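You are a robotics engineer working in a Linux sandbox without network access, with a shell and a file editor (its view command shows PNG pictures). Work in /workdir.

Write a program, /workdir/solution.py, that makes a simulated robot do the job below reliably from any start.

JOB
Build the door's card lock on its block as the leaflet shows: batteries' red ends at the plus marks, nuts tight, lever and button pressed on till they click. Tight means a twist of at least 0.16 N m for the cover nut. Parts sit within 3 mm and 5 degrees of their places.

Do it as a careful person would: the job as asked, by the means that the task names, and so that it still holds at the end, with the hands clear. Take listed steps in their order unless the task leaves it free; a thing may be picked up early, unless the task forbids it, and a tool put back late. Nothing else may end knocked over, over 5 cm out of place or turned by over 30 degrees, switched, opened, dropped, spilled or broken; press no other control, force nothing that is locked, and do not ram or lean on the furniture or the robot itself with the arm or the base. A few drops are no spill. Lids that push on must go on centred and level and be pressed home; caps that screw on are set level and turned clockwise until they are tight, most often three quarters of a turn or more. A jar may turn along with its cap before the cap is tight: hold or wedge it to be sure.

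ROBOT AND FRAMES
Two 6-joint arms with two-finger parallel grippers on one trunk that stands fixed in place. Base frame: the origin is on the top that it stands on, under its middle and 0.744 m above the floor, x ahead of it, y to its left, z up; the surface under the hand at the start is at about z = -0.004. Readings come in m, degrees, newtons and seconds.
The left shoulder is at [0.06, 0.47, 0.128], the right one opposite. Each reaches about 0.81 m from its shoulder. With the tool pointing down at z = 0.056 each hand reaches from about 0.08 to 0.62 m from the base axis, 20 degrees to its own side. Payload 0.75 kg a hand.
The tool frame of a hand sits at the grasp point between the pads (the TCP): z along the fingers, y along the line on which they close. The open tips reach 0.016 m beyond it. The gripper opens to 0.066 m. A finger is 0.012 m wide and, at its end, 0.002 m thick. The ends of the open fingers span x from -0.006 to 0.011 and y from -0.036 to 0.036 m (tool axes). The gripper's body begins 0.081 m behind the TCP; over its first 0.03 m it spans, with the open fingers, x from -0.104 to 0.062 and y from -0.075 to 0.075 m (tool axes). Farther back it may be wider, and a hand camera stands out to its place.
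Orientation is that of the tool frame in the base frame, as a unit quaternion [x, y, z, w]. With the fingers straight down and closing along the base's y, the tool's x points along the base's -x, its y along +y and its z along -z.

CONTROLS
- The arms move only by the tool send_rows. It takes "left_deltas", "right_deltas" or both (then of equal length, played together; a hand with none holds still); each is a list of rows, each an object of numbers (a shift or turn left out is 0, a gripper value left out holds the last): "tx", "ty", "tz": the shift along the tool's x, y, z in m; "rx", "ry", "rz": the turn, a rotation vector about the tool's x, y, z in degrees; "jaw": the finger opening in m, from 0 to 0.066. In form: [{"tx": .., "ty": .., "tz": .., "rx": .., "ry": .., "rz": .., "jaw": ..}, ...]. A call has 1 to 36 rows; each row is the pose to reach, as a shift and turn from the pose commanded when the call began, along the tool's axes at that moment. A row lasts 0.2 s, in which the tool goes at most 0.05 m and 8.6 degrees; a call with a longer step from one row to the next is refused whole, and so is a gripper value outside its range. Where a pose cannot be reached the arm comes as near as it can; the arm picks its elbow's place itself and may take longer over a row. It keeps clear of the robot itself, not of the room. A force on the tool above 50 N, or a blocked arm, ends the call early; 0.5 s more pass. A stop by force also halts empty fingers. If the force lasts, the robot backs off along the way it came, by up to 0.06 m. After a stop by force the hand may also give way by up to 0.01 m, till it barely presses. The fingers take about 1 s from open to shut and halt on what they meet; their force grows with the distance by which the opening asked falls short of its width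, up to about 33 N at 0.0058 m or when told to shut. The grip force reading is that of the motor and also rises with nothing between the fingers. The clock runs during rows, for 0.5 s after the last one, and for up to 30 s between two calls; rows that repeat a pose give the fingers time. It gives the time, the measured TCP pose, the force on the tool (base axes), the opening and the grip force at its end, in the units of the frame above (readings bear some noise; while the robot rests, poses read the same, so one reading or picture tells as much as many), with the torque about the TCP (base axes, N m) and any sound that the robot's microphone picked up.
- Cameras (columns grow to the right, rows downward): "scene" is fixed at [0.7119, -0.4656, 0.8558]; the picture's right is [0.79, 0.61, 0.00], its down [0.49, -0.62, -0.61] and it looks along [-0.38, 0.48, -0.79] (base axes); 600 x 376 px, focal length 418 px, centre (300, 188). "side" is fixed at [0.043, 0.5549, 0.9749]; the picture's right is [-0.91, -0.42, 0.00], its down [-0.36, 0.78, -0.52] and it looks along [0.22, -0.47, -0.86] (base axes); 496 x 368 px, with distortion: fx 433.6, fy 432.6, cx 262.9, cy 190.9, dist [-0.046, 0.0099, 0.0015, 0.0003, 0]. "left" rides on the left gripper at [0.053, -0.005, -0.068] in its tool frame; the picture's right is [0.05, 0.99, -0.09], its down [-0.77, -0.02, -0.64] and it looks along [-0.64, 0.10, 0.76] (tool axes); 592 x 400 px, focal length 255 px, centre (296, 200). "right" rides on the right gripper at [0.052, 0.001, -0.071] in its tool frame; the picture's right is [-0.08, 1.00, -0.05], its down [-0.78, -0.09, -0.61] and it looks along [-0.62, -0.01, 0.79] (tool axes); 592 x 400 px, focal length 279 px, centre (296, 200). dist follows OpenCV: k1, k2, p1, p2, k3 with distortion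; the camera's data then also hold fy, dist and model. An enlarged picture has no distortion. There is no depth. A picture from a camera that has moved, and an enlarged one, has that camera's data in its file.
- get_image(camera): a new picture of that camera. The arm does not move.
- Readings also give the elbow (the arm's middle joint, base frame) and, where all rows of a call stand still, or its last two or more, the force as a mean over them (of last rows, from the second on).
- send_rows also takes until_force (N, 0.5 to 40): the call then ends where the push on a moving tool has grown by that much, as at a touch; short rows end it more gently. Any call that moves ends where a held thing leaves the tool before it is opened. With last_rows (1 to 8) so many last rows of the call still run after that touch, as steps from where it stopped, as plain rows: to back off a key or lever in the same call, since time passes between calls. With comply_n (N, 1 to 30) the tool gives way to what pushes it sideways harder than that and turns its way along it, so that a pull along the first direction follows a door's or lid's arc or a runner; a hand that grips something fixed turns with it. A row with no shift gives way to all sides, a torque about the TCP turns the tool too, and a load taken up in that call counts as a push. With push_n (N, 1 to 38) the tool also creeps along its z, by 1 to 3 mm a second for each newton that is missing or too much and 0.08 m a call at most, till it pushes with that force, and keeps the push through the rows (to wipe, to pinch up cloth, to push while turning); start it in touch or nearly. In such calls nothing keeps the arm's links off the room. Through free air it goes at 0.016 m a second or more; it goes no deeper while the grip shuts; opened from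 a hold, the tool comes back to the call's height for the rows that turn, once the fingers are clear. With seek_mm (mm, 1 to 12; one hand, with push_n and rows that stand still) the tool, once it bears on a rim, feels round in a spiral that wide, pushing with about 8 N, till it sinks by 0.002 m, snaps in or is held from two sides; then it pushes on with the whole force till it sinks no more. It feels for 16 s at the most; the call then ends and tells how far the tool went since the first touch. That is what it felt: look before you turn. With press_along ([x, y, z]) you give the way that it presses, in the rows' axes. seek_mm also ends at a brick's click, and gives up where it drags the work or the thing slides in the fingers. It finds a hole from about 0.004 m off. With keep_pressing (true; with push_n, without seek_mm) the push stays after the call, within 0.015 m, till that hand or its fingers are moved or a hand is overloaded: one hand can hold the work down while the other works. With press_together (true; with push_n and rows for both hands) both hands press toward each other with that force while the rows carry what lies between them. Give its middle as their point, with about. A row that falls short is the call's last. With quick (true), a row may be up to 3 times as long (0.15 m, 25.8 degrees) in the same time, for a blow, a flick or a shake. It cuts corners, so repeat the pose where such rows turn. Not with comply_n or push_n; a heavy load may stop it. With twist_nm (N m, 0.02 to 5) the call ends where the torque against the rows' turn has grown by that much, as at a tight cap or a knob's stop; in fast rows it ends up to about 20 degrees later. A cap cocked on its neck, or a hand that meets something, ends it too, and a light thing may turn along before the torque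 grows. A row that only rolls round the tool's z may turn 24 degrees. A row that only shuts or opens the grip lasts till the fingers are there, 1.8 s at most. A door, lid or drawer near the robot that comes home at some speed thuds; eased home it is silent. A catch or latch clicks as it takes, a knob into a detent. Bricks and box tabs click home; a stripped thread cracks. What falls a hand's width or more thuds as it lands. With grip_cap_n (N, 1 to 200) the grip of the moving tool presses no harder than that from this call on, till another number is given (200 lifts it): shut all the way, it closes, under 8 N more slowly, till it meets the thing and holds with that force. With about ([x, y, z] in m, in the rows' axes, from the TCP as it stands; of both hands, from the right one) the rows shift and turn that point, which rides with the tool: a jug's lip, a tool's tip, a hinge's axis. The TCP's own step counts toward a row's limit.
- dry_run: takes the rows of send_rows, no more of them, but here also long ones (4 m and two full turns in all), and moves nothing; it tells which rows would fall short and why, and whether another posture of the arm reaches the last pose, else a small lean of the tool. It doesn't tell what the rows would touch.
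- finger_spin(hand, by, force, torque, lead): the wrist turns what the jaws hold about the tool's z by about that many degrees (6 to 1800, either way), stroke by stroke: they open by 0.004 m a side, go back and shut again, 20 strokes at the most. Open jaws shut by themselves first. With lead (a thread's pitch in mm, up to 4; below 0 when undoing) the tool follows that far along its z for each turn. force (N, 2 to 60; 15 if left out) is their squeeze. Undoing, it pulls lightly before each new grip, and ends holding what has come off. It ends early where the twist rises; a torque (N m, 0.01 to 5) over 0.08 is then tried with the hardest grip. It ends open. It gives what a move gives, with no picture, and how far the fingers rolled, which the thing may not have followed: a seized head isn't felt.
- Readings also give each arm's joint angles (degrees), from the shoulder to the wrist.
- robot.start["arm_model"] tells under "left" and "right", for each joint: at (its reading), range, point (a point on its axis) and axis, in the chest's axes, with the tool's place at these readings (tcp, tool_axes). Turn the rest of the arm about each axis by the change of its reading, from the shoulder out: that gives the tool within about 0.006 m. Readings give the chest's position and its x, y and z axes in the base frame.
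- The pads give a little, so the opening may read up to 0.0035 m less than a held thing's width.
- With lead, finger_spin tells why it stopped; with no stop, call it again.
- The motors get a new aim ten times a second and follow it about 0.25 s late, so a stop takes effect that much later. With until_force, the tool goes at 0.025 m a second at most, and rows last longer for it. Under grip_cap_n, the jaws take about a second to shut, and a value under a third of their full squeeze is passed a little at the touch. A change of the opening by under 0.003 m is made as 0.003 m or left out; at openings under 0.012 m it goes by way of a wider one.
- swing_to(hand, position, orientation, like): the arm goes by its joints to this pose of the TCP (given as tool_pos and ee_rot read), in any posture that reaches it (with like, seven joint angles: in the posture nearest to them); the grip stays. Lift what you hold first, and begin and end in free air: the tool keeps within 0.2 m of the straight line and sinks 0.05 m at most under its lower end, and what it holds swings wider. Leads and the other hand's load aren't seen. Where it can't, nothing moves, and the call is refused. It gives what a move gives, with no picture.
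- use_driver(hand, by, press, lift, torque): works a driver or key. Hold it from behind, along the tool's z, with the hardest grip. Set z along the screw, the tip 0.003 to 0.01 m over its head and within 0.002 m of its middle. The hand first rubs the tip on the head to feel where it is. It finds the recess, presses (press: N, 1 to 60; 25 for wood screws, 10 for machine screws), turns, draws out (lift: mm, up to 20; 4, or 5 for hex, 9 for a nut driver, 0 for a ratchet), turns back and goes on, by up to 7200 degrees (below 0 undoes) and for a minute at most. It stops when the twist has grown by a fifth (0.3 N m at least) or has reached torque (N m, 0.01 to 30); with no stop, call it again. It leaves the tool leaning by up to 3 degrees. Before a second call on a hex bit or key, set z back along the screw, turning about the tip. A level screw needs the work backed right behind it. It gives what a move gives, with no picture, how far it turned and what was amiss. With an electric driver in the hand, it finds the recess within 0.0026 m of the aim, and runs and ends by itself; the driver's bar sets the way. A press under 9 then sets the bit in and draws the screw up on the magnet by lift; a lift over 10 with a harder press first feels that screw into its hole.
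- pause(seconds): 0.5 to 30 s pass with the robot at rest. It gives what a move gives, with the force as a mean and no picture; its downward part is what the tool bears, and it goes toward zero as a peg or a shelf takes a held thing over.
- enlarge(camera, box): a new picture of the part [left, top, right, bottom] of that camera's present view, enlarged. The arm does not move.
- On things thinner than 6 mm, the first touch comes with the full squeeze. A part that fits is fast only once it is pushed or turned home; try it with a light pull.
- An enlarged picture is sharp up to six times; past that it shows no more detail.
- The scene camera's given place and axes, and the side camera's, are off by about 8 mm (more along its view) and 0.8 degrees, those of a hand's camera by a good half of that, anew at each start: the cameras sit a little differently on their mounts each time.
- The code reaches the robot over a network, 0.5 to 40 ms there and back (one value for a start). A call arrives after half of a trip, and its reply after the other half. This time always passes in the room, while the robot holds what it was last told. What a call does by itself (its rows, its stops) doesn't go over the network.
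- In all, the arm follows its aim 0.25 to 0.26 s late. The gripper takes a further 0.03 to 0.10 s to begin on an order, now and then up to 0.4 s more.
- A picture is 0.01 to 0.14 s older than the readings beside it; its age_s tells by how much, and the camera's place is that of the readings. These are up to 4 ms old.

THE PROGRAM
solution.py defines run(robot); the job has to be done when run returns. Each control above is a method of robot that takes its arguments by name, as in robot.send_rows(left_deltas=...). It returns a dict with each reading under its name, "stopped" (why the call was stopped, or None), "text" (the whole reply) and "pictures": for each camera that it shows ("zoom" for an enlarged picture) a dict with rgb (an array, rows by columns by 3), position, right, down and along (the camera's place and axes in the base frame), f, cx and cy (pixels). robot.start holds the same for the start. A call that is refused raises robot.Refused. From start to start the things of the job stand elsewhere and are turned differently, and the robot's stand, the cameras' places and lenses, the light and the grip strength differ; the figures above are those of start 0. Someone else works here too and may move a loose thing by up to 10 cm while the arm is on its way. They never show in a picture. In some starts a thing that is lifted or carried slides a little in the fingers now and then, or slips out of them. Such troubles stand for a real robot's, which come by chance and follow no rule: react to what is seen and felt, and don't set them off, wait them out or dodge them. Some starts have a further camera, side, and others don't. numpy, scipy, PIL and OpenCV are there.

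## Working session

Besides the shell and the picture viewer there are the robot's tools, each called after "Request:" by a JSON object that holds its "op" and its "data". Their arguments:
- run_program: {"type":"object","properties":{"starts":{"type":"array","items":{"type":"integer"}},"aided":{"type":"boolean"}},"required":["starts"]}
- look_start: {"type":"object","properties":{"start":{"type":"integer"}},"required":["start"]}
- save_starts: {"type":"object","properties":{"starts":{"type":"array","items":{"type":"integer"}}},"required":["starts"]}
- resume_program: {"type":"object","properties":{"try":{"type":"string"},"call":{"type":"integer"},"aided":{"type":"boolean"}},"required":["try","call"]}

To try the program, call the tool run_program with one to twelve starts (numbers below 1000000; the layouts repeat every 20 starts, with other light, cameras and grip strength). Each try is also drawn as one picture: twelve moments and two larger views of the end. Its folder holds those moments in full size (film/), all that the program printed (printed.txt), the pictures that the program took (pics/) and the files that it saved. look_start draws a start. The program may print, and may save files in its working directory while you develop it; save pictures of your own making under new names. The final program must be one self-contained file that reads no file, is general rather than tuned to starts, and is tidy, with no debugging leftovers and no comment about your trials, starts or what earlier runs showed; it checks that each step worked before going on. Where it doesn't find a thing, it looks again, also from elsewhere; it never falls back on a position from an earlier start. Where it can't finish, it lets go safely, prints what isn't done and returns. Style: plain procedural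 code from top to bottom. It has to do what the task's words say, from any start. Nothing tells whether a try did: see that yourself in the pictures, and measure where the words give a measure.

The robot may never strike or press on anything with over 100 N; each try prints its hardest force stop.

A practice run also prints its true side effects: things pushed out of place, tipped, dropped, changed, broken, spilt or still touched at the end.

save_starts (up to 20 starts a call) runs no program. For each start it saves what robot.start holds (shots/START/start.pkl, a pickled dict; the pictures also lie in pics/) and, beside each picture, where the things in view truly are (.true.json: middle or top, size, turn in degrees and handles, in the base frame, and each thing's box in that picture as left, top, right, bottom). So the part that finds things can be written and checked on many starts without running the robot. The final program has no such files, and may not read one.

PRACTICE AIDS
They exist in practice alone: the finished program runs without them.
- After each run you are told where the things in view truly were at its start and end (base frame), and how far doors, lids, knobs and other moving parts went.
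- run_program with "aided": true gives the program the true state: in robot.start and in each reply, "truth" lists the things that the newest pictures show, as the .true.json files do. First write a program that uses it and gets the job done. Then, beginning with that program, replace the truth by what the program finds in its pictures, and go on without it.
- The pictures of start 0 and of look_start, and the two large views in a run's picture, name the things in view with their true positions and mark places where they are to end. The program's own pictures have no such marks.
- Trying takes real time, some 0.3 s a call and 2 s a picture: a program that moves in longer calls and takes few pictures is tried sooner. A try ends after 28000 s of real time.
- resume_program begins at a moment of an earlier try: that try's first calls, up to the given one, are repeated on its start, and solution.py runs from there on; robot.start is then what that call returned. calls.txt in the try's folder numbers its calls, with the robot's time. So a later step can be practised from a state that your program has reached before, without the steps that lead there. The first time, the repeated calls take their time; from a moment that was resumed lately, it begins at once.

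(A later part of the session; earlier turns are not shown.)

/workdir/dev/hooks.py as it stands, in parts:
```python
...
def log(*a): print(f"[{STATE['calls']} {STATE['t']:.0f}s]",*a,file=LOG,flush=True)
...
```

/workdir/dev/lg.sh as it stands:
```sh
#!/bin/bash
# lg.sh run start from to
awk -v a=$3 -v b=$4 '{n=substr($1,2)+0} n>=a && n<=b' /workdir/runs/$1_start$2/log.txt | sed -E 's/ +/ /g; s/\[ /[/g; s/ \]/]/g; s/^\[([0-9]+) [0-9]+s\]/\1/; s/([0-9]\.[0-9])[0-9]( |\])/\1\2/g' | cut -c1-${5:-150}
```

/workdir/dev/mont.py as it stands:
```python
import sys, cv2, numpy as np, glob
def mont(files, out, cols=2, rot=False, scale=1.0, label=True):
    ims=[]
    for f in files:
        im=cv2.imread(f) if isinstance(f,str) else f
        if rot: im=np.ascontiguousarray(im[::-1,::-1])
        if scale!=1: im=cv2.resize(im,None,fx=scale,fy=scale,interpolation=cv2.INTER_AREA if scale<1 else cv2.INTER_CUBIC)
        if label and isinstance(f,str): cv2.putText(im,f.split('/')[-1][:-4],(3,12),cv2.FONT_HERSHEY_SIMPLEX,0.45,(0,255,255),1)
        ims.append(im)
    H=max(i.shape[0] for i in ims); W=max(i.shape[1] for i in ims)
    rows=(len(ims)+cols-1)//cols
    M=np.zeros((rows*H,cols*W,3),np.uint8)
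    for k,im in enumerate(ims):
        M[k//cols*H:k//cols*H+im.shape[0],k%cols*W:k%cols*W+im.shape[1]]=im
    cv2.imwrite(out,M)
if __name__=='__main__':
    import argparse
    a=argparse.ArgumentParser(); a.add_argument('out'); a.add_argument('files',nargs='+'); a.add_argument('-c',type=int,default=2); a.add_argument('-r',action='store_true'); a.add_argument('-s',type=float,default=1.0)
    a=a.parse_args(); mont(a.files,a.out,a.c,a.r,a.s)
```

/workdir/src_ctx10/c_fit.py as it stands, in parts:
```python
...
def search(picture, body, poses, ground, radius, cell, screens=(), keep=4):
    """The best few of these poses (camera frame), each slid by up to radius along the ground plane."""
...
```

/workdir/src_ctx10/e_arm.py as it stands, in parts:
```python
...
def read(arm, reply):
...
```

Request:
{"op": "run_program", "data": {"starts": [92,93,94,95,99,102,103,104,116,125,127,129]}}

```text
start 92: the program ran to its end; ended at 1328 s after 912 calls; force stops 0; side effects: none; picture: runs/042_start92/film.png
truly, at the start (base frame, m): square spindle middle [0.374, 0.203, 0.039], turned -44.0 degrees; spring cassette middle [0.405, 0.326, 0.011], turned -124.0 degrees; clutch wheel middle [0.334, 0.25, 0.011], turned -116.0 degrees; bolt bush middle [0.221, -0.388, 0.011], turned -90.0 degrees; lock motor middle [0.286, 0.219, 0.015], turned -114.0 degrees; reader circuit middle [0.251, 0.346, 0.009], turned 118.0 degrees; battery holder middle [0.47, -0.353, 0.012], turned -50.0 degrees; lock battery middle [0.473, -0.244, 0.012], turned 98.0 degrees; lock battery middle [0.161, -0.211, 0.012], turned -59.0 degrees; lock battery middle [0.148, -0.093, 0.012], turned -51.0 degrees; lock cover middle [0.228, -0.067, 0.026], turned 86.0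 degrees; cover nut middle [0.251, -0.28, 0.013], turned 85.0 degrees; cover nut middle [0.189, 0.307, 0.013], turned -93.0 degrees; bolt button middle [0.329, -0.472, 0.005], turned -120.0 degrees; lock lever middle [0.161, 0.175, 0.017], turned -156.0 degrees; lock block middle [0.363, -0.053, 0.047], turned -86.0 degrees
truly, at the end (base frame, m): square spindle middle [0.359, 0.003, 0.065], turned 97.0 degrees; clutch wheel middle [0.359, 0.003, 0.069], turned -173.0 degrees; bolt bush middle [0.356, 0.049, 0.057], turned 44.0 degrees; lock motor middle [0.361, -0.04, 0.061], turned 94.0 degrees; reader circuit middle [0.365, -0.077, 0.059], turned -86.0 degrees; battery holder middle [0.37, -0.138, 0.058], turned -86.0 degrees; lock battery middle [0.388, -0.138, 0.061], turned -86.0 degrees; lock battery middle [0.352, -0.14, 0.061], turned -86.0 degrees; lock cover middle [0.363, -0.052, 0.07], turned -86.0 degrees; cover nut middle [0.373, -0.188, 0.088], turned 94.0 degrees; cover nut middle [0.353, 0.083, 0.088], turned 175.0 degrees; bolt button middle [0.356, 0.05, 0.092], turned -103.0 degrees; lock lever middle [0.32, -0.003, 0.098], turned -82.0 degrees; lock block middle [0.363, -0.052, 0.047], turned -86.0 degrees; door lock work board middle [0.303, -0.057, 0.01], turned -86.0 degrees
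Once more: the holder is not where it was.
The lock is built.

start 93: the program ran to its end; ended at 1370 s after 827 calls; force stops 0; side effects: none; picture: runs/042_start93/film.png
truly, at the start (base frame, m): square spindle middle [0.501, 0.265, 0.043], turned -168.0 degrees; spring cassette middle [0.273, 0.42, 0.015], turned 1.0 degrees; clutch wheel middle [0.453, 0.289, 0.015], turned 86.0 degrees; bolt bush middle [0.483, 0.404, 0.016], turned -114.0 degrees; lock motor middle [0.547, 0.274, 0.02], turned 100.0 degrees; reader circuit middle [0.348, 0.428, 0.018], turned 21.0 degrees; battery holder middle [0.432, -0.335, 0.017], turned -163.0 degrees; lock battery middle [0.334, -0.215, 0.016], turned -173.0 degrees; lock battery middle [0.193, -0.134, 0.016], turned 170.0 degrees; lock battery middle [0.241, -0.183, 0.016], turned 85.0 degrees; lock cover middle [0.23, 0.044, 0.03], turned -100.0 degrees; cover nut middle [0.254, -0.241, 0.018], turned -90.0 degrees; cover nut middle [0.285, -0.275, 0.018], turned -106.0 degrees; bolt button middle [0.337, -0.32, 0.021], turned 169.0 degrees; lock lever middle [0.263, 0.331, 0.022], turned 96.0 degrees; lock block middle [0.424, 0.032, 0.052], turned -97.0 degrees
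truly, at the end (base frame, m): square spindle middle [0.43, 0.087, 0.069], turned -96.0 degrees; spring cassette middle [0.431, 0.087, 0.061], turned -6.0 degrees; clutch wheel middle [0.431, 0.087, 0.073], turned -97.0 degrees; bolt bush middle [0.436, 0.134, 0.062], turned -13.0 degrees; lock motor middle [0.425, 0.044, 0.066], turned 83.0 degrees; reader circuit middle [0.422, 0.008, 0.064], turned -96.0 degrees; battery holder middle [0.415, -0.054, 0.063], turned -97.0 degrees; lock battery middle [0.432, -0.056, 0.065], turned -97.0 degrees; lock battery middle [0.397, -0.052, 0.066], turned -97.0 degrees; lock battery middle [0.414, -0.053, 0.065], turned 83.0 degrees; lock cover middle [0.424, 0.033, 0.074], turned -96.0 degrees; cover nut middle [0.44, 0.167, 0.093], turned -154.0 degrees; cover nut middle [0.409, -0.103, 0.093], turned -98.0 degrees; bolt button middle [0.436, 0.134, 0.096], turned -91.0 degrees; lock lever middle [0.391, 0.09, 0.103], turned -95.0 degrees; door lock work board middle [0.365, 0.039, 0.015], turned -97.0 degrees
The lock is built.

start 94: the program ran to its end; ended at 1361 s after 915 calls; force stops 0; side effects: none; picture: runs/042_start94/film.png
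truly, at the start (base frame, m): square spindle middle [0.425, 0.211, 0.043], turned 152.0 degrees; spring cassette middle [0.23, 0.324, 0.015], turned 159.0 degrees; clutch wheel middle [0.426, 0.275, 0.015], turned 61.0 degrees; bolt bush middle [0.468, 0.299, 0.016], turned -50.0 degrees; lock motor middle [0.328, 0.148, 0.02], turned 110.0 degrees; reader circuit middle [0.398, 0.325, 0.018], turned -97.0 degrees; battery holder middle [0.454, -0.479, 0.006], turned -13.0 degrees; lock battery middle [0.524, -0.315, 0.015], turned 174.0 degrees; lock battery middle [0.222, -0.305, 0.016], turned 92.0 degrees; lock battery middle [0.183, -0.166, 0.016], turned -66.0 degrees; lock cover middle [0.245, -0.045, 0.03], turned -89.0 degrees; cover nut middle [0.271, -0.342, 0.018], turned 93.0 degrees; cover nut middle [0.354, -0.423, 0.018], turned -81.0 degrees; bolt button middle [0.378, -0.469, 0.01], turned -155.0 degrees; lock lever middle [0.186, 0.156, 0.019], turned -76.0 degrees; lock block middle [0.397, -0.053, 0.052], turned -86.0 degrees
truly, at the end (base frame, m): square spindle middle [0.394, 0.001, 0.069], turned -177.0 degrees; spring cassette middle [0.394, 0.001, 0.061], turned 3.0 degrees; clutch wheel middle [0.394, 0.001, 0.073], turned 93.0 degrees; bolt bush middle [0.391, 0.048, 0.062], turned -71.0 degrees; lock motor middle [0.397, -0.042, 0.066], turned 93.0 degrees; reader circuit middle [0.398, -0.077, 0.064], turned -87.0 degrees; battery holder middle [0.402, -0.141, 0.063], turned -87.0 degrees; lock battery middle [0.42, -0.14, 0.065], turned -87.0 degrees; lock battery middle [0.402, -0.14, 0.065], turned 93.0 degrees; lock battery middle [0.384, -0.142, 0.065], turned -86.0 degrees; lock cover middle [0.396, -0.054, 0.074], turned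 -87.0 degrees; cover nut middle [0.389, 0.082, 0.093], turned 3.0 degrees; cover nut middle [0.405, -0.189, 0.093], turned -63.0 degrees; bolt button middle [0.391, 0.048, 0.096], turned -136.0 degrees; lock lever middle [0.354, -0.001, 0.103], turned -87.0 degrees; lock block middle [0.397, -0.054, 0.052], turned -87.0 degrees
The lock is built.

start 95: the program ran to its end; ended at 1345 s after 837 calls; force stops 0; side effects: none; picture: runs/042_start95/film.png
truly, at the start (base frame, m): square spindle middle [0.425, 0.21, 0.038], turned -91.0 degrees; spring cassette middle [0.396, 0.268, 0.01], turned 136.0 degrees; clutch wheel middle [0.3, 0.091, 0.01], turned 67.0 degrees; bolt bush middle [0.292, 0.322, 0.01], turned -175.0 degrees; lock motor middle [0.221, 0.138, 0.014], turned 175.0 degrees; reader circuit middle [0.416, 0.345, 0.012], turned 177.0 degrees; battery holder middle [0.335, -0.453, 0.007], turned -41.0 degrees; lock battery middle [0.47, -0.273, 0.011], turned -85.0 degrees; lock battery middle [0.42, -0.278, 0.011], turned -85.0 degrees; lock battery middle [0.508, -0.223, 0.011], turned 86.0 degrees; lock cover middle [0.239, -0.079, 0.025], turned 85.0 degrees; cover nut middle [0.29, -0.282, 0.012], turned 130.0 degrees; cover nut middle [0.253, -0.415, 0.012], turned 67.0 degrees; bolt button middle [0.324, -0.339, 0.015], turned 28.0 degrees; lock lever middle [0.168, 0.24, 0.022], turned 164.0 degrees; lock block middle [0.398, -0.034, 0.046], turned -85.0 degrees
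truly, at the end (base frame, m): square spindle middle [0.393, 0.021, 0.064], turned 94.0 degrees; spring cassette middle [0.393, 0.021, 0.056], turned -175.0 degrees; clutch wheel middle [0.392, 0.021, 0.068], turned 3.0 degrees; bolt bush middle [0.389, 0.067, 0.056], turned -110.0 degrees; lock motor middle [0.398, -0.022, 0.06], turned -84.0 degrees; reader circuit middle [0.4, -0.058, 0.058], turned -84.0 degrees; battery holder middle [0.407, -0.12, 0.057], turned -85.0 degrees; lock battery middle [0.407, -0.12, 0.06], turned 95.0 degrees; lock battery middle [0.425, -0.118, 0.06], turned -85.0 degrees; lock battery middle [0.389, -0.122, 0.06], turned -85.0 degrees; lock cover middle [0.398, -0.033, 0.069], turned -85.0 degrees; cover nut middle [0.385, 0.102, 0.087], turned 43.0 degrees; cover nut middle [0.411, -0.169, 0.087], turned 87.0 degrees; bolt button middle [0.389, 0.068, 0.091], turned -114.0 degrees; lock lever middle [0.354, 0.017, 0.097], turned -84.0 degrees; door lock work board middle [0.338, -0.039, 0.009], turned -85.0 degrees
The lock is built.

start 99: the program ran to its end; ended at 1336 s after 792 calls; force stops 0; side effects: none; picture: runs/042_start99/film.png
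truly, at the start (base frame, m): square spindle middle [0.464, 0.285, 0.043], turned 102.0 degrees; spring cassette middle [0.524, 0.409, 0.015], turned 73.0 degrees; clutch wheel middle [0.381, 0.313, 0.015], turned -52.0 degrees; bolt bush middle [0.331, 0.459, 0.01], turned 123.0 degrees; lock motor middle [0.415, 0.353, 0.02], turned -48.0 degrees; reader circuit middle [0.393, 0.466, 0.012], turned 165.0 degrees; battery holder middle [0.334, -0.358, 0.012], turned 75.0 degrees; lock battery middle [0.172, -0.19, 0.016], turned 98.0 degrees; lock battery middle [0.332, -0.23, 0.016], turned 160.0 degrees; lock battery middle [0.212, -0.119, 0.016], turned 71.0 degrees; lock cover middle [0.212, 0.089, 0.03], turned 69.0 degrees; cover nut middle [0.25, -0.196, 0.018], turned -48.0 degrees; cover nut middle [0.248, -0.249, 0.018], turned 46.0 degrees; bolt button middle [0.294, -0.297, 0.021], turned -61.0 degrees; lock lever middle [0.296, 0.293, 0.021], turned 59.0 degrees; lock block middle [0.39, 0.052, 0.051], turned -96.0 degrees
truly, at the end (base frame, m): square spindle middle [0.396, 0.107, 0.069], turned -7.0 degrees; spring cassette middle [0.395, 0.107, 0.061], turned 83.0 degrees; clutch wheel middle [0.396, 0.107, 0.073], turned -98.0 degrees; bolt bush middle [0.401, 0.153, 0.062], turned 106.0 degrees; lock motor middle [0.391, 0.064, 0.066], turned 84.0 degrees; reader circuit middle [0.387, 0.028, 0.064], turned -96.0 degrees; battery holder middle [0.38, -0.035, 0.063], turned -96.0 degrees; lock battery middle [0.381, -0.035, 0.065], turned 84.0 degrees; lock battery middle [0.398, -0.037, 0.065], turned -97.0 degrees; lock battery middle [0.363, -0.033, 0.065], turned -96.0 degrees; lock cover middle [0.391, 0.052, 0.074], turned -96.0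 degrees; cover nut middle [0.404, 0.187, 0.092], turned -58.0 degrees; cover nut middle [0.375, -0.084, 0.092], turned -59.0 degrees; bolt button middle [0.401, 0.153, 0.096], turned -156.0 degrees; lock lever middle [0.356, 0.112, 0.102], turned -99.0 degrees; door lock work board middle [0.331, 0.058, 0.015], turned -96.0 degrees
The lock is built.

start 102: the program ran to its end; ended at 1308 s after 870 calls; force stops 0; side effects: none; picture: runs/042_start102/film.png
truly, at the start (base frame, m): square spindle middle [0.431, 0.19, 0.038], turned -87.0 degrees; spring cassette middle [0.281, 0.296, 0.01], turned -85.0 degrees; clutch wheel middle [0.314, 0.163, 0.01], turned 20.0 degrees; bolt bush middle [0.364, 0.32, 0.01], turned -162.0 degrees; lock motor middle [0.291, 0.226, 0.014], turned -49.0 degrees; reader circuit middle [0.475, 0.291, 0.012], turned -127.0 degrees; battery holder middle [0.458, -0.395, 0.011], turned -132.0 degrees; lock battery middle [0.224, -0.371, 0.011], turned -169.0 degrees; lock battery middle [0.37, -0.332, 0.011], turned 3.0 degrees; lock battery middle [0.259, -0.241, 0.011], turned 20.0 degrees; lock cover middle [0.255, -0.065, 0.025], turned 94.0 degrees; cover nut middle [0.288, -0.302, 0.012], turned 133.0 degrees; cover nut middle [0.342, -0.408, 0.012], turned -128.0 degrees; bolt button middle [0.373, -0.39, 0.015], turned 91.0 degrees; lock lever middle [0.19, 0.174, 0.016], turned 31.0 degrees; lock block middle [0.4, -0.054, 0.046], turned -86.0 degrees
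truly, at the end (base frame, m): square spindle middle [0.395, 0.001, 0.064], turned 95.0 degrees; spring cassette middle [0.395, 0.001, 0.056], turned -85.0 degrees; clutch wheel middle [0.395, 0.001, 0.068], turned 4.0 degrees; bolt bush middle [0.391, 0.048, 0.056], turned -68.0 degrees; lock motor middle [0.399, -0.042, 0.06], turned 94.0 degrees; reader circuit middle [0.402, -0.078, 0.058], turned -86.0 degrees; battery holder middle [0.405, -0.14, 0.057], turned -85.0 degrees; lock battery middle [0.423, -0.138, 0.06], turned -85.0 degrees; lock battery middle [0.405, -0.141, 0.06], turned 95.0 degrees; lock battery middle [0.388, -0.141, 0.06], turned -85.0 degrees; lock cover middle [0.398, -0.055, 0.069], turned -86.0 degrees; cover nut middle [0.389, 0.082, 0.087], turned 51.0 degrees; cover nut middle [0.41, -0.189, 0.087], turned -131.0 degrees; bolt button middle [0.391, 0.048, 0.091], turned -160.0 degrees; lock lever middle [0.356, -0.003, 0.097], turned -84.0 degrees; lock block middle [0.399, -0.054, 0.046], turned -86.0 degrees
The lock is built.

start 103: the program ran to its end; ended at 1338 s after 757 calls; force stops 0; side effects: none; picture: runs/042_start103/film.png
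truly, at the start (base frame, m): square spindle middle [0.491, 0.265, 0.042], turned -143.0 degrees; spring cassette middle [0.468, 0.403, 0.014], turned -66.0 degrees; clutch wheel middle [0.439, 0.253, 0.014], turned -142.0 degrees; bolt bush middle [0.391, 0.447, 0.004], turned 37.0 degrees; lock motor middle [0.226, 0.204, 0.019], turned -9.0 degrees; reader circuit middle [0.376, 0.368, 0.017], turned 168.0 degrees; battery holder middle [0.253, -0.353, 0.012], turned -5.0 degrees; lock battery middle [0.451, -0.208, 0.015], turned 24.0 degrees; lock battery middle [0.166, -0.178, 0.015], turned 93.0 degrees; lock battery middle [0.244, -0.137, 0.015], turned 105.0 degrees; lock cover middle [0.269, 0.05, 0.029], turned 83.0 degrees; cover nut middle [0.244, -0.203, 0.017], turned 76.0 degrees; cover nut middle [0.284, -0.276, 0.017], turned 143.0 degrees; bolt button middle [0.376, -0.252, 0.02], turned 48.0 degrees; lock lever middle [0.238, 0.323, 0.017], turned -111.0 degrees; lock block middle [0.413, 0.032, 0.05], turned -97.0 degrees
truly, at the end (base frame, m): square spindle middle [0.42, 0.087, 0.068], turned -7.0 degrees; spring cassette middle [0.419, 0.087, 0.06], turned 83.0 degrees; clutch wheel middle [0.419, 0.087, 0.072], turned -8.0 degrees; bolt bush middle [0.425, 0.134, 0.061], turned -6.0 degrees; lock motor middle [0.415, 0.044, 0.065], turned 83.0 degrees; reader circuit middle [0.41, 0.009, 0.063], turned -97.0 degrees; battery holder middle [0.403, -0.053, 0.062], turned -97.0 degrees; lock battery middle [0.421, -0.056, 0.064], turned -97.0 degrees; lock battery middle [0.403, -0.053, 0.064], turned 83.0 degrees; lock battery middle [0.385, -0.051, 0.064], turned -97.0 degrees; lock cover middle [0.414, 0.032, 0.073], turned -97.0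 degrees; cover nut middle [0.43, 0.167, 0.091], turned -12.0 degrees; cover nut middle [0.396, -0.103, 0.091], turned 165.0 degrees; bolt button middle [0.425, 0.134, 0.095], turned -51.0 degrees; lock lever middle [0.381, 0.092, 0.101], turned -97.0 degrees; door lock work board middle [0.353, 0.04, 0.014], turned -97.0 degrees
Once more: the cassette is not where it was.
The lock is built.

start 104: the program ran to its end; ended at 1538 s after 817 calls; force stops 0; side effects: none; picture: runs/042_start104/film.png
truly, at the start (base frame, m): square spindle middle [0.466, 0.234, 0.043], turned -15.0 degrees; spring cassette middle [0.436, 0.4, 0.01], turned 122.0 degrees; clutch wheel middle [0.393, 0.27, 0.015], turned 34.0 degrees; bolt bush middle [0.364, -0.316, 0.016], turned -170.0 degrees; lock motor middle [0.205, 0.12, 0.02], turned -166.0 degrees; reader circuit middle [0.293, 0.372, 0.018], turned -52.0 degrees; battery holder middle [0.241, -0.355, 0.017], turned -127.0 degrees; lock battery middle [0.25, -0.288, 0.016], turned 154.0 degrees; lock battery middle [0.542, -0.245, 0.016], turned 174.0 degrees; lock battery middle [0.262, -0.238, 0.016], turned 36.0 degrees; lock cover middle [0.285, -0.016, 0.03], turned 93.0 degrees; cover nut middle [0.372, -0.365, 0.018], turned -133.0 degrees; cover nut middle [0.458, 0.307, 0.018], turned 153.0 degrees; bolt button middle [0.407, -0.425, 0.01], turned 6.0 degrees; lock lever middle [0.269, 0.24, 0.022], turned 75.0 degrees; lock block middle [0.43, -0.008, 0.052], turned -87.0 degrees
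truly, at the end (base frame, m): square spindle middle [0.425, 0.041, 0.07], turned -176.0 degrees; spring cassette middle [0.425, 0.04, 0.061], turned -87.0 degrees; clutch wheel middle [0.425, 0.041, 0.073], turned -177.0 degrees; bolt bush middle [0.422, 0.086, 0.062], turned -154.0 degrees; lock motor middle [0.427, -0.003, 0.066], turned 93.0 degrees; reader circuit middle [0.429, -0.039, 0.064], turned -87.0 degrees; battery holder middle [0.433, -0.101, 0.063], turned -87.0 degrees; lock battery middle [0.451, -0.1, 0.065], turned -87.0 degrees; lock battery middle [0.432, -0.102, 0.065], turned 93.0 degrees; lock battery middle [0.415, -0.102, 0.065], turned -87.0 degrees; lock cover middle [0.429, -0.016, 0.074], turned -86.0 degrees; cover nut middle [0.436, -0.151, 0.093], turned -130.0 degrees; cover nut middle [0.42, 0.12, 0.093], turned 89.0 degrees; bolt button middle [0.407, -0.425, 0.01], turned 6.0 degrees; lock lever middle [0.277, 0.031, 0.025], turned -81.0 degrees
Once more: the lever does not sit as it should.
Once more: the lever is not where it was.
Once more: the lever is not where it was.
Once more: the lever is not where it was.
Once more: the lever is not where it was.
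Stopped because the lever is not where it was.  Not fitted: lever, button.

start 116: the program ran to its end; ended at 1397 s after 1013 calls; force stops 0; side effects: none; picture: runs/042_start116/film.png
truly, at the start (base frame, m): square spindle middle [0.449, 0.232, 0.042], turned 71.0 degrees; spring cassette middle [0.504, 0.346, 0.014], turned 79.0 degrees; clutch wheel middle [0.364, 0.203, 0.014], turned -143.0 degrees; bolt bush middle [0.23, -0.354, 0.015], turned 113.0 degrees; lock motor middle [0.321, 0.267, 0.019], turned 152.0 degrees; reader circuit middle [0.167, 0.094, 0.015], turned 17.0 degrees; battery holder middle [0.37, -0.424, 0.011], turned -160.0 degrees; lock battery middle [0.56, -0.241, 0.004], turned -40.0 degrees; lock battery middle [0.48, -0.237, 0.015], turned -97.0 degrees; lock battery middle [0.233, -0.27, 0.015], turned -159.0 degrees; lock cover middle [0.251, 0.014, 0.029], turned 90.0 degrees; cover nut middle [0.287, -0.17, 0.017], turned -44.0 degrees; cover nut middle [0.295, 0.341, 0.017], turned -87.0 degrees; bolt button middle [0.324, -0.355, 0.02], turned -178.0 degrees; lock lever middle [0.246, 0.296, 0.026], turned -172.0 degrees; lock block middle [0.396, -0.007, 0.05], turned -91.0 degrees
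truly, at the end (base frame, m): square spindle middle [0.396, 0.048, 0.068], turned -91.0 degrees; spring cassette middle [0.396, 0.048, 0.06], turned 89.0 degrees; clutch wheel middle [0.396, 0.048, 0.072], turned -91.0 degrees; bolt bush middle [0.397, 0.095, 0.061], turned 78.0 degrees; lock motor middle [0.395, 0.005, 0.065], turned -91.0 degrees; reader circuit middle [0.395, -0.031, 0.063], turned -91.0 degrees; battery holder middle [0.394, -0.094, 0.062], turned -91.0 degrees; lock battery middle [0.394, -0.094, 0.064], turned 89.0 degrees; lock battery middle [0.411, -0.095, 0.064], turned -91.0 degrees; lock cover middle [0.395, -0.007, 0.073], turned -91.0 degrees; cover nut middle [0.393, -0.143, 0.091], turned -24.0 degrees; cover nut middle [0.397, 0.129, 0.091], turned -163.0 degrees; bolt button middle [0.396, 0.095, 0.095], turned 164.0 degrees; lock lever middle [0.356, 0.048, 0.101], turned -91.0 degrees
Once more: there is no clear way for the hand.
Once more: the button slipped out of the fingers.
The lock is built.

start 125: the program ran to its end; ended at 1413 s after 990 calls; force stops 0; side effects: none; picture: runs/042_start125/film.png
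truly, at the start (base frame, m): square spindle middle [0.447, 0.348, 0.038], turned 7.0 degrees; spring cassette middle [0.399, 0.474, 0.01], turned -90.0 degrees; clutch wheel middle [0.35, 0.352, 0.01], turned -31.0 degrees; bolt bush middle [0.294, -0.179, 0.01], turned -94.0 degrees; lock motor middle [0.442, 0.389, 0.014], turned -136.0 degrees; reader circuit middle [0.204, 0.482, 0.012], turned 58.0 degrees; battery holder middle [0.243, -0.258, 0.011], turned -41.0 degrees; lock battery middle [0.216, -0.096, 0.01], turned 104.0 degrees; lock battery middle [0.225, -0.182, 0.01], turned 94.0 degrees; lock battery middle [0.475, -0.147, 0.01], turned 132.0 degrees; lock cover middle [0.232, 0.127, 0.025], turned 89.0 degrees; cover nut middle [0.475, 0.441, 0.012], turned 114.0 degrees; cover nut middle [0.267, -0.103, 0.012], turned 96.0 degrees; bolt button middle [0.314, -0.25, 0.015], turned -128.0 degrees; lock lever middle [0.185, 0.358, 0.013], turned -55.0 degrees; lock block middle [0.393, 0.109, 0.046], turned -91.0 degrees
truly, at the end (base frame, m): square spindle middle [0.392, 0.164, 0.064], turned -93.0 degrees; spring cassette middle [0.392, 0.164, 0.056], turned -93.0 degrees; clutch wheel middle [0.392, 0.164, 0.068], turned 86.0 degrees; lock motor middle [0.39, 0.121, 0.06], turned 89.0 degrees; reader circuit middle [0.39, 0.086, 0.058], turned -91.0 degrees; battery holder middle [0.39, 0.022, 0.057], turned -91.0 degrees; lock battery middle [0.372, 0.022, 0.059], turned -91.0 degrees; lock battery middle [0.407, 0.022, 0.06], turned -91.0 degrees; lock battery middle [0.39, 0.021, 0.06], turned 89.0 degrees; lock cover middle [0.391, 0.11, 0.069], turned -91.0 degrees; cover nut middle [0.393, 0.245, 0.087], turned 37.0 degrees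; cover nut middle [0.388, -0.027, 0.087], turned -75.0 degrees; bolt button middle [0.393, 0.211, 0.09], turned 137.0 degrees; lock lever middle [0.352, 0.166, 0.097], turned -93.0 degrees; lock block middle [0.391, 0.109, 0.046], turned -91.0 degrees; door lock work board middle [0.334, 0.11, 0.009], turned -91.0 degrees
Once more: the battery is not where it was.
The lock is built.

start 127: the program ran to its end; ended at 1349 s after 752 calls; force stops 0; side effects: none; picture: runs/042_start127/film.png
truly, at the start (base frame, m): square spindle middle [0.408, 0.261, 0.041], turned -76.0 degrees; spring cassette middle [0.396, 0.409, 0.013], turned -23.0 degrees; clutch wheel middle [0.348, 0.243, 0.013], turned 64.0 degrees; bolt bush middle [0.475, 0.368, 0.013], turned 82.0 degrees; lock motor middle [0.291, 0.207, 0.017], turned 172.0 degrees; reader circuit middle [0.237, 0.415, 0.014], turned 10.0 degrees; battery holder middle [0.333, -0.389, 0.011], turned 66.0 degrees; lock battery middle [0.166, -0.17, 0.014], turned -45.0 degrees; lock battery middle [0.22, -0.177, 0.014], turned -65.0 degrees; lock battery middle [0.099, -0.057, 0.003], turned -91.0 degrees; lock cover middle [0.25, 0.02, 0.028], turned 93.0 degrees; cover nut middle [0.291, -0.155, 0.015], turned -120.0 degrees; cover nut middle [0.187, -0.339, 0.015], turned 10.0 degrees; bolt button middle [0.359, -0.31, 0.018], turned -30.0 degrees; lock lever middle [0.17, 0.271, 0.023], turned 169.0 degrees; lock block middle [0.382, 0.02, 0.049], turned -90.0 degrees
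truly, at the end (base frame, m): spring cassette middle [0.382, 0.075, 0.059], turned 0.0 degrees; clutch wheel middle [0.382, 0.075, 0.071], turned 178.0 degrees; bolt bush middle [0.382, 0.122, 0.059], turned 40.0 degrees; lock motor middle [0.382, 0.032, 0.063], turned 90.0 degrees; battery holder middle [0.382, -0.067, 0.06], turned -90.0 degrees; lock battery middle [0.383, -0.067, 0.063], turned 90.0 degrees; lock battery middle [0.4, -0.068, 0.063], turned -90.0 degrees; lock battery middle [0.365, -0.067, 0.063], turned -90.0 degrees; lock cover middle [0.383, 0.019, 0.072], turned -90.0 degrees; cover nut middle [0.382, 0.156, 0.09], turned -116.0 degrees; cover nut middle [0.382, -0.116, 0.09], turned 27.0 degrees; bolt button middle [0.382, 0.122, 0.094], turned 75.0 degrees; lock lever middle [0.342, 0.076, 0.1], turned -92.0 degrees; lock block middle [0.382, 0.02, 0.049], turned -90.0 degrees
Once more: the wheel is not where it was.
The lock is built.

start 129: the program ran to its end; ended at 1485 s after 894 calls; force stops 0; side effects: none; picture: runs/042_start129/film.png
truly, at the start (base frame, m): square spindle middle [0.467, 0.308, 0.041], turned 20.0 degrees; spring cassette middle [0.418, 0.448, 0.013], turned -69.0 degrees; clutch wheel middle [0.42, 0.322, 0.013], turned 23.0 degrees; bolt bush middle [0.302, -0.198, 0.014], turned 135.0 degrees; lock motor middle [0.322, 0.277, 0.018], turned -156.0 degrees; reader circuit middle [0.301, 0.367, 0.016], turned 110.0 degrees; battery holder middle [0.414, -0.24, 0.015], turned 3.0 degrees; lock battery middle [0.51, -0.086, 0.014], turned 96.0 degrees; lock battery middle [0.617, -0.199, 0.003], turned -85.0 degrees; lock battery middle [0.36, -0.137, 0.014], turned 151.0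 degrees; lock cover middle [0.254, -0.062, 0.028], turned 84.0 degrees; cover nut middle [0.323, 0.451, 0.016], turned 77.0 degrees; cover nut middle [0.322, -0.234, 0.016], turned -130.0 degrees; bolt button middle [0.365, -0.313, 0.019], turned 125.0 degrees; lock lever middle [0.244, 0.179, 0.02], turned 94.0 degrees; lock block middle [0.424, 0.067, 0.05], turned -88.0 degrees
truly, at the end (base frame, m): square spindle middle [0.422, 0.122, 0.067], turned -89.0 degrees; spring cassette middle [0.423, 0.122, 0.059], turned 2.0 degrees; clutch wheel middle [0.423, 0.122, 0.071], turned 89.0 degrees; bolt bush middle [0.421, 0.169, 0.06], turned 143.0 degrees; lock motor middle [0.424, 0.079, 0.064], turned -89.0 degrees; reader circuit middle [0.425, 0.043, 0.062], turned -88.0 degrees; battery holder middle [0.426, -0.02, 0.061], turned -88.0 degrees; lock battery middle [0.409, -0.02, 0.063], turned -89.0 degrees; lock battery middle [0.427, -0.019, 0.064], turned 92.0 degrees; lock battery middle [0.444, -0.019, 0.063], turned -88.0 degrees; lock cover middle [0.425, 0.066, 0.072], turned -88.0 degrees; cover nut middle [0.42, 0.203, 0.091], turned -1.0 degrees; cover nut middle [0.428, -0.069, 0.091], turned 53.0 degrees; bolt button middle [0.421, 0.169, 0.094], turned 37.0 degrees; lock lever middle [0.383, 0.121, 0.101], turned -89.0 degrees; door lock work board middle [0.364, 0.065, 0.013], turned -88.0 degrees
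The lock is built.
```

```bash
cd /workdir && grep -H "TROUBLE\|FOUND [0-9] views cpu [0-9]* \(lever\|butt\)" runs/042_start{104,116}/log.txt | cut -c1-190; n=$(grep "STEP 13" runs/042_start104/log.txt | head -1 | sed 's/\[\([0-9]*\) .*/\1/'); dev/lg.sh 042 104 $((n-3)) $((n+50)) 150 | cut -c1-140
```

```text
runs/042_start104/log.txt:[746 1264s] TROUBLE the lever does not sit as it should ['do_step', 'check_seated']
runs/042_start104/log.txt:[755 1293s] FOUND 3 views cpu 26 lever 0.27 [280  34  26] t6
runs/042_start104/log.txt:[758 1307s] TROUBLE the lever is not where it was ['do_step', 'bring', 'take_hold']
runs/042_start104/log.txt:[769 1337s] FOUND 3 views cpu 32 lever 0.26 [281  32  26] t6
runs/042_start104/log.txt:[772 1360s] TROUBLE the lever is not where it was ['do_step', 'bring', 'take_hold']
runs/042_start104/log.txt:[783 1394s] FOUND 3 views cpu 30 lever 0.25 [280  32  26] t6
runs/042_start104/log.txt:[786 1415s] TROUBLE the lever is not where it was ['do_step', 'bring', 'take_hold']
runs/042_start104/log.txt:[797 1450s] FOUND 3 views cpu 32 lever 0.26 [290  33  23] t9
runs/042_start104/log.txt:[800 1472s] TROUBLE the lever is not where it was ['do_step', 'bring', 'take_hold']
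runs/042_start104/log.txt:[811 1507s] FOUND 3 views cpu 33 lever 0.25 [280  34  26] t6
runs/042_start104/log.txt:[814 1529s] TROUBLE the lever is not where it was ['do_step', 'bring', 'take_hold']
runs/042_start116/log.txt:[488 592s] TROUBLE there is no clear way for the hand ['do_step', 'bring', 'take_hold', 'travel']
runs/042_start116/log.txt:[946 1333s] TROUBLE the button slipped out of the fingers ['do_step', 'bring', 'lift_off', 'glide', 'follow', 'drive']
runs/042_start116/log.txt:[953 1342s] FOUND 1 views cpu 0 button 0.34 [ 311 -371   17] t1
702 twist 0.274 q6 56.5 [429.6 129.1 102.1] open 17.9 F [7.1 -7.1 0.3]
703 jaw 66.0 -> 65.6 tips 33.1 F [9. -7.1 -0.8]
704 feel err [-0.0 -1.2 -0.8 0.2 0.2 -0.0] F [1.4 -0.9 -4.4] z 142.3
705 lock share 0.65/0.6 trim [-0.9 0.9 -0.5 0.0 0.0 0.1]
705 SEATED nut share 0.71/0.7 score 0.6 off [-0.3 -0.1 -0.1 -0.2 -0.1 -0.] False
705 STEP 13 lever cpu 91
706 jaw 30.0 -> 29.8 tips 74.5 F [6.5 -6.2 0.8]
718 plan lever left w 22.0 tilt -8 direct q [41. 15. 111. 12. 78. 17.] cpu 0.1
719 travel left err [1.0 -0.8 0.3 -0.1 0.0 -0.2] q [41. 10. 107. 12. 86. 19.] took 4
720 measure lever True share 0.5 moved [0.7 0.8 -1.3 0.0 -1.4 0.] tilt 16.4 rest 0.4
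721 glide err [0.6 -0.6 0.0 0.0 0.2 -0.1] F [0.5 0.3 3.9] z 73.5
722 measure lever True share 0.5 moved [-0.0 -0.0 0.1 0.0 -0. -0.0] tilt 16.4 rest 0.6
723 glide err [-1.1 -0.7 0.0 -0.3 -0.1 0.2] F [0.5 -0.9 4.6] z 46.5
724 glide err [0.3 0.8 -0.0 -0.0 -0. 0.2] F [-6.1 5.8 -0.7] z 46.4
725 jaw 0.0 -> 21.1 tips -23.7 F [-6. 4.3 -0.3]
726 feel err [0.4 0.8 -0.1 0.0 -0.2 -0.0] F [0.3 0.2 -7.] z 58.0
727 glide err [0.4 -0.3 0.5 0.0 -0.1 -0.0] F [-0.2 -0.1 -6.2] z 94.7
728 held share 0.55/0.6 open 21.1 moved [0.2 -0.0 0.2 0.3 -0.3 0.1]
729 travel left err [1.4 1.5 1.3 0.0 0.0 0.4] q [53. 38. 46. -7. 91. -127.] took 8
730 held share 0.42/0.4 open 21.1 moved [0.0 0.0 0.1 0.2 -0.0 0.3]
730 lock share 0.64/0.6 trim [-1.8 1.7 -0.4 -0.2 0.1 0.4]
731 glide err [-0.3 -0.9 -0.1 -0.0 -0.3 -0.0] F [1.3 -2.2 2.] z 149.0
732 held share 0.43/0.4 open 21.1 moved [-0. 0. 0.0 0.0 -0.0 0.0]
732 lock share 0.64/0.0 trim [-0.0 0.2 0.0 0. 0.0 -0.0]
733 glide err [-0.4 -1.4 -1.2 0.0 0.0 -0.1] F [1.7 -2.7 3.] z 144.7
734 glide err [-0.9 -1.2 1.6 -0.2 -0.0 -0.2] F [11.2 -14.5 2.1] z 145.3
735 feel err [-0.8 0.2 0.9 -0.2 -0.0 -0.3] F [7.4 -10.7 -0.5] z 135.1
736 feel err [-0.4 0.3 1.0 -0.1 -0.2 -0.3] F [1.4 -1.3 2.7] z 123.2
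737 PRESS 4.5 err [-0.2 0.3 0.7 -0.0 -0.2 -0.0] F [-5.7 7.2 4.5]
738 reply send_rows {} None heard: snap
738 PRESS 11.5 err [-0.6 0.5 -1.1 0.1 0.0 -0.1] F [-1.7 1.6 16.2]
740 PRESS 5.5 err [-0.6 0.5 0. 0.1 0.0 -0.1] F [-0.9 1.2 11.4]
741 jaw 27.0 -> 27.0 tips 39.8 F [-2.4 3.3 1.8]
742 feel err [-0.8 1.5 -13.7 1.1 0.7 0.0] F [-7.5 9.1 -10.1] z 110.3
743 glide err [-1.8 5.0 -21.1 2.4 2.2 0.0] F [-13.8 19.4 -19.5] z 128.9
744 lock share 0.04/0.1 trim [0. 0. 0. 0. 0. 0.]
744 SEATED lever share 0.06/0.1 score 0.0 off [-0.5 -0.3 1.8 0.4 -2.1 0.4] True
745 reply send_rows {} None heard: pop
745 travel left err [0.9 0.7 5.0 -0.3 -0.6 0.1] q [44. 30. 52. 14. 93. -79.] took 6
746 lock share 0.51/0.5 trim [0.0 9.7 0.3 -0.0 0.0 -0.2]
746 SEATED lever share 0.01/0.0 score 0.0 off [0.0 0.0 0. 0.0 0.0 0.1] False
746 TROUBLE the lever does not sit as it should ['do_step', 'check_seated']
746 STEP 13 lever cpu 97
747 travel left err [-0.9 0.4 0.1 -0.2 0.2 0.1] q [65. 25. 55. -6. 95. 55.] took 6
750 travel left err [1.1 0.1 1.0 -0.0 -0.1 0.0] q [47. 6. 83. 3. 80. -13.] took 5
753 travel left err [1.9 -2.7 -0.3 0.0 -0.3 0.0] q [68. -8. 97. 2. 88. -16.] took 17
755 FOUND 3 views cpu 26 lever 0.2 [280 34 26] t6
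755 plan lever left w 22.0 tilt -16 direct q [62. 32. 79. 11. 72. 67.] cpu 0.2
```

```bash
cd /workdir && cat > dev/rel.py <<'E'
import sys,re,collections,numpy as np
R=collections.defaultdict(list)
for d in sys.argv[1:]:
    L=open(d+'/log.txt').read().splitlines(); kind=None
    for i,l in enumerate(L):
        m=re.search(r'STEP \d+ (\w+)',l)
        if m: kind=m[1]
        if '  jaw ' in l and i+2<len(L) and 'feel' in L[i+1] and ('PRESS' in L[i-1] or 'relax' in L[i-1] or 'feel' in L[i-1]) and 'jaw 0.0' not in l and any('SEATED' in x for x in L[i+2:i+6]):
            tips=float(re.search(r'tips (\S+)',l)[1]); num=lambda s:[float(x) for x in re.findall(r'-?\d+\.\d*(?:e-?\d+)?',s.split('err')[1])]
            a,b=num(L[i+1]),num(L[i+2]) if 'err' in L[i+2] else [0]*10
            R[kind].append((tips,a[2],a[8],b[2],b[8]))
for k,v in R.items():
    v=np.array(v); print(k,len(v),' | '.join(n+' '+' '.join('%.1f'%x for x in np.percentile(v[:,j],[0,10,50,90,100])) for j,n in enumerate(('tips','lag1','F1','lag2','F2'))))
E
python3 dev/rel.py runs/04[12]_*; cat mc/a.txt mc/b.txt | wc -l; grep -h NONE mc/?.txt
```

```text
spindle 24 tips 22.4 26.5 28.6 31.2 32.4 | lag1 -1.2 -1.0 0.1 1.8 2.9 | F1 -5.8 -5.2 -4.5 -3.8 -1.2 | lag2 -3.8 -1.4 0.0 1.7 2.3 | F2 -5.5 -5.3 -4.2 -2.8 -1.3
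cassette 24 tips 0.0 0.1 0.8 2.2 3.0 | lag1 -5.0 -2.6 -1.1 1.0 2.8 | F1 -6.1 -6.0 -4.9 -4.4 -2.5 | lag2 -4.3 -2.0 -0.8 1.5 3.7 | F2 -5.4 -5.3 -4.7 -4.0 -2.3
bush 24 tips 0.0 0.4 1.9 2.9 3.6 | lag1 -6.8 -2.4 -0.6 1.0 1.8 | F1 -6.2 -5.4 -4.8 -3.8 -2.3 | lag2 -4.3 -3.1 -0.5 1.3 7.6 | F2 -5.8 -5.5 -4.8 -2.7 1.3
wheel 24 tips 12.0 12.0 13.2 14.4 15.3 | lag1 -1.6 -1.2 -0.1 1.7 2.7 | F1 -6.2 -5.6 -4.8 -4.0 -3.6 | lag2 -3.5 -1.1 -0.2 2.0 2.9 | F2 -5.8 -5.1 -4.5 -3.3 -1.6
motor 24 tips 6.0 8.7 10.0 11.2 11.7 | lag1 -2.2 -1.5 0.3 1.8 2.9 | F1 -5.4 -5.1 -4.2 -3.8 -3.0 | lag2 -1.7 -0.9 0.1 2.7 4.0 | F2 -5.8 -5.4 -4.7 -3.7 -1.9
circuit 24 tips 4.4 5.9 6.7 8.4 9.7 | lag1 -4.7 -2.3 -0.1 1.3 1.8 | F1 -6.1 -5.3 -4.5 -3.9 -2.6 | lag2 -6.8 -2.3 -0.4 1.4 9.7 | F2 -5.4 -5.0 -4.2 -3.1 2.8
holder 24 tips -0.4 0.5 1.4 2.7 7.8 | lag1 -5.8 -2.5 -0.6 0.7 0.9 | F1 -5.8 -5.5 -5.0 -3.9 -3.5 | lag2 -6.1 -2.8 -0.2 1.6 2.6 | F2 -6.3 -5.7 -4.8 -2.9 -2.4
battery 71 tips 9.2 10.6 13.1 15.1 16.9 | lag1 -5.6 -1.5 0.1 1.9 3.8 | F1 -6.1 -5.7 -4.8 -3.6 -1.7 | lag2 -5.6 -2.0 0.3 1.9 4.1 | F2 -5.8 -5.1 -4.4 -2.5 -1.2
cover 23 tips 28.6 29.0 29.6 31.7 35.5 | lag1 -8.1 -6.8 -4.5 -1.8 4.5 | F1 -5.2 -5.1 -4.2 -2.8 -2.3 | lag2 -9.5 -8.6 -5.0 -1.4 3.8 | F2 -5.7 -5.6 -4.6 -3.5 -1.9
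lever 22 tips 33.3 34.1 40.9 50.3 52.8 | lag1 -13.7 -8.2 -1.6 1.8 2.4 | F1 -10.1 -5.6 -4.4 -2.9 -1.4 | lag2 -21.1 -5.3 -2.2 0.1 1.4 | F2 -19.5 -5.5 -4.2 -3.0 -2.3
button 21 tips 29.1 29.2 33.8 38.6 39.4 | lag1 -4.8 -2.0 0.2 2.4 3.5 | F1 -5.6 -5.3 -4.8 -4.1 -1.9 | lag2 -3.2 -1.2 0.5 2.5 3.7 | F2 -5.7 -5.2 -4.4 -3.2 -3.1
784
116 9 battery [ 646. -224.] blk [202. 257.] room 10 NONE 6s
t85 13 lever [180. 436.] blk [-328. -221.] room 10 NONE 3s
t89 7 battery [516. -27.] blk [103.  88.] room 21 NONE 15s
```

```bash
cd /workdir && rm -f v/a.png; python3 dev/mont.py v/a.png runs/042_start104/o0744_c_lever.jpg runs/042_start104/o0758_m_lever.jpg runs/042_start104/o0772_m_lever.jpg runs/042_start104/film/11* -c 2 -s 0.9
```

```text
(no output)
```

View /workdir/v/a.png

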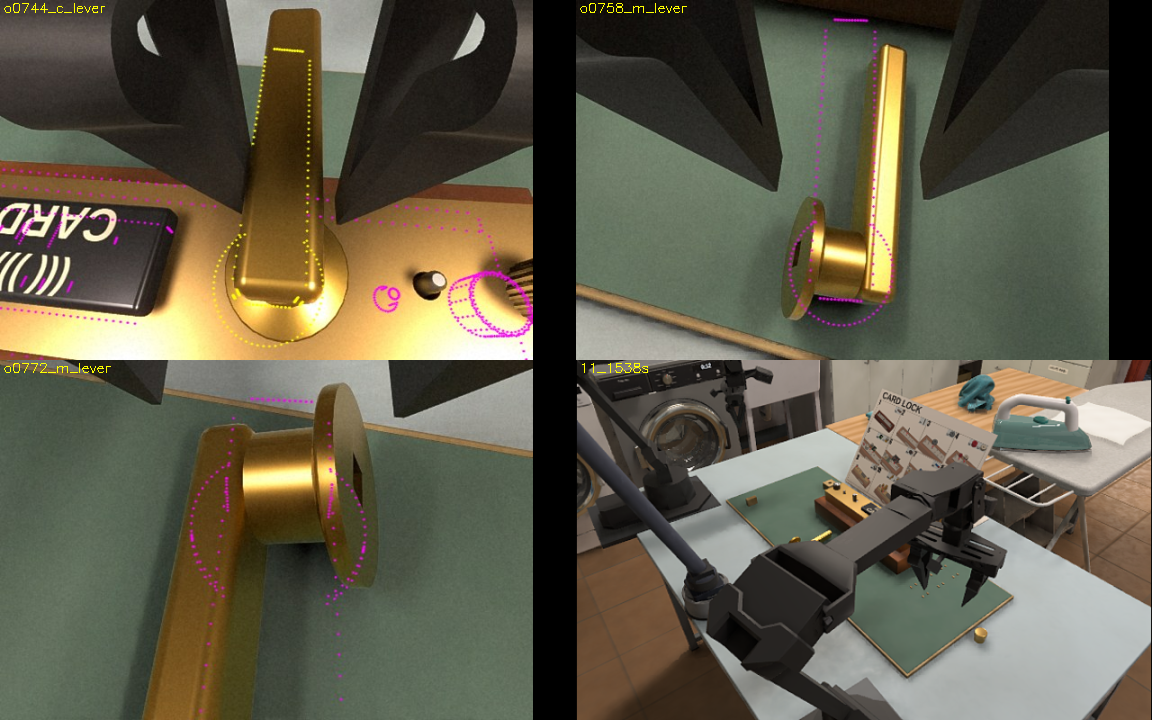

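```bash
cd /workdir; grep -c "heard: pop" runs/0{38,41,42}_*/log.txt | grep -v ":0"; grep -H "heard: pop" runs/0[0-3]*/log.txt | cut -c1-100; dev/lg.sh 042 116 480 520 140 | grep -v "glide\|feel" | head -24
```

```text
runs/042_start104/log.txt:1
runs/027_start2/log.txt:[648 1178s]    reply send_rows {'grip_cap_n': 200} None heard: pop
488 plan battery right w 14.0 tilt -16 ('via', array([0.13, -0. , -0.0])) q [14. 46. 60. 25. 72. 44.] cpu 7.7
488 TROUBLE there is no clear way for the hand ['do_step', 'bring', 'take_hold', 'travel']
489 jaw 39.9 -> 39.8 tips 53.0 F [1.4 1.4 -4.]
490 STEP 9 battery cpu 68
491 jaw 30.0 -> 29.9 tips 97.5 F [-0.9 -1.6 0.2]
512 plan battery right w 14.0 tilt 23 ('via', array([0.13, 0.06, -0.0])) q [12. 50. 55. 30. 79. -138.] cpu 7.6
513 travel right err [-2.4 -1.5 -2.4 0.0 0.3 0.6] q [11. 45. 57. 30. 84. -137.] took 8
514 measure battery True share 0.7 moved [0.7 -0.4 -1.2 -0.5 -0.6 -0.2] tilt 0.0 rest -1.5
516 measure battery True share 0.7 moved [-0.1 0.2 0.1 0.0 0.0 -0.0] tilt 0.0 rest -1.4
```

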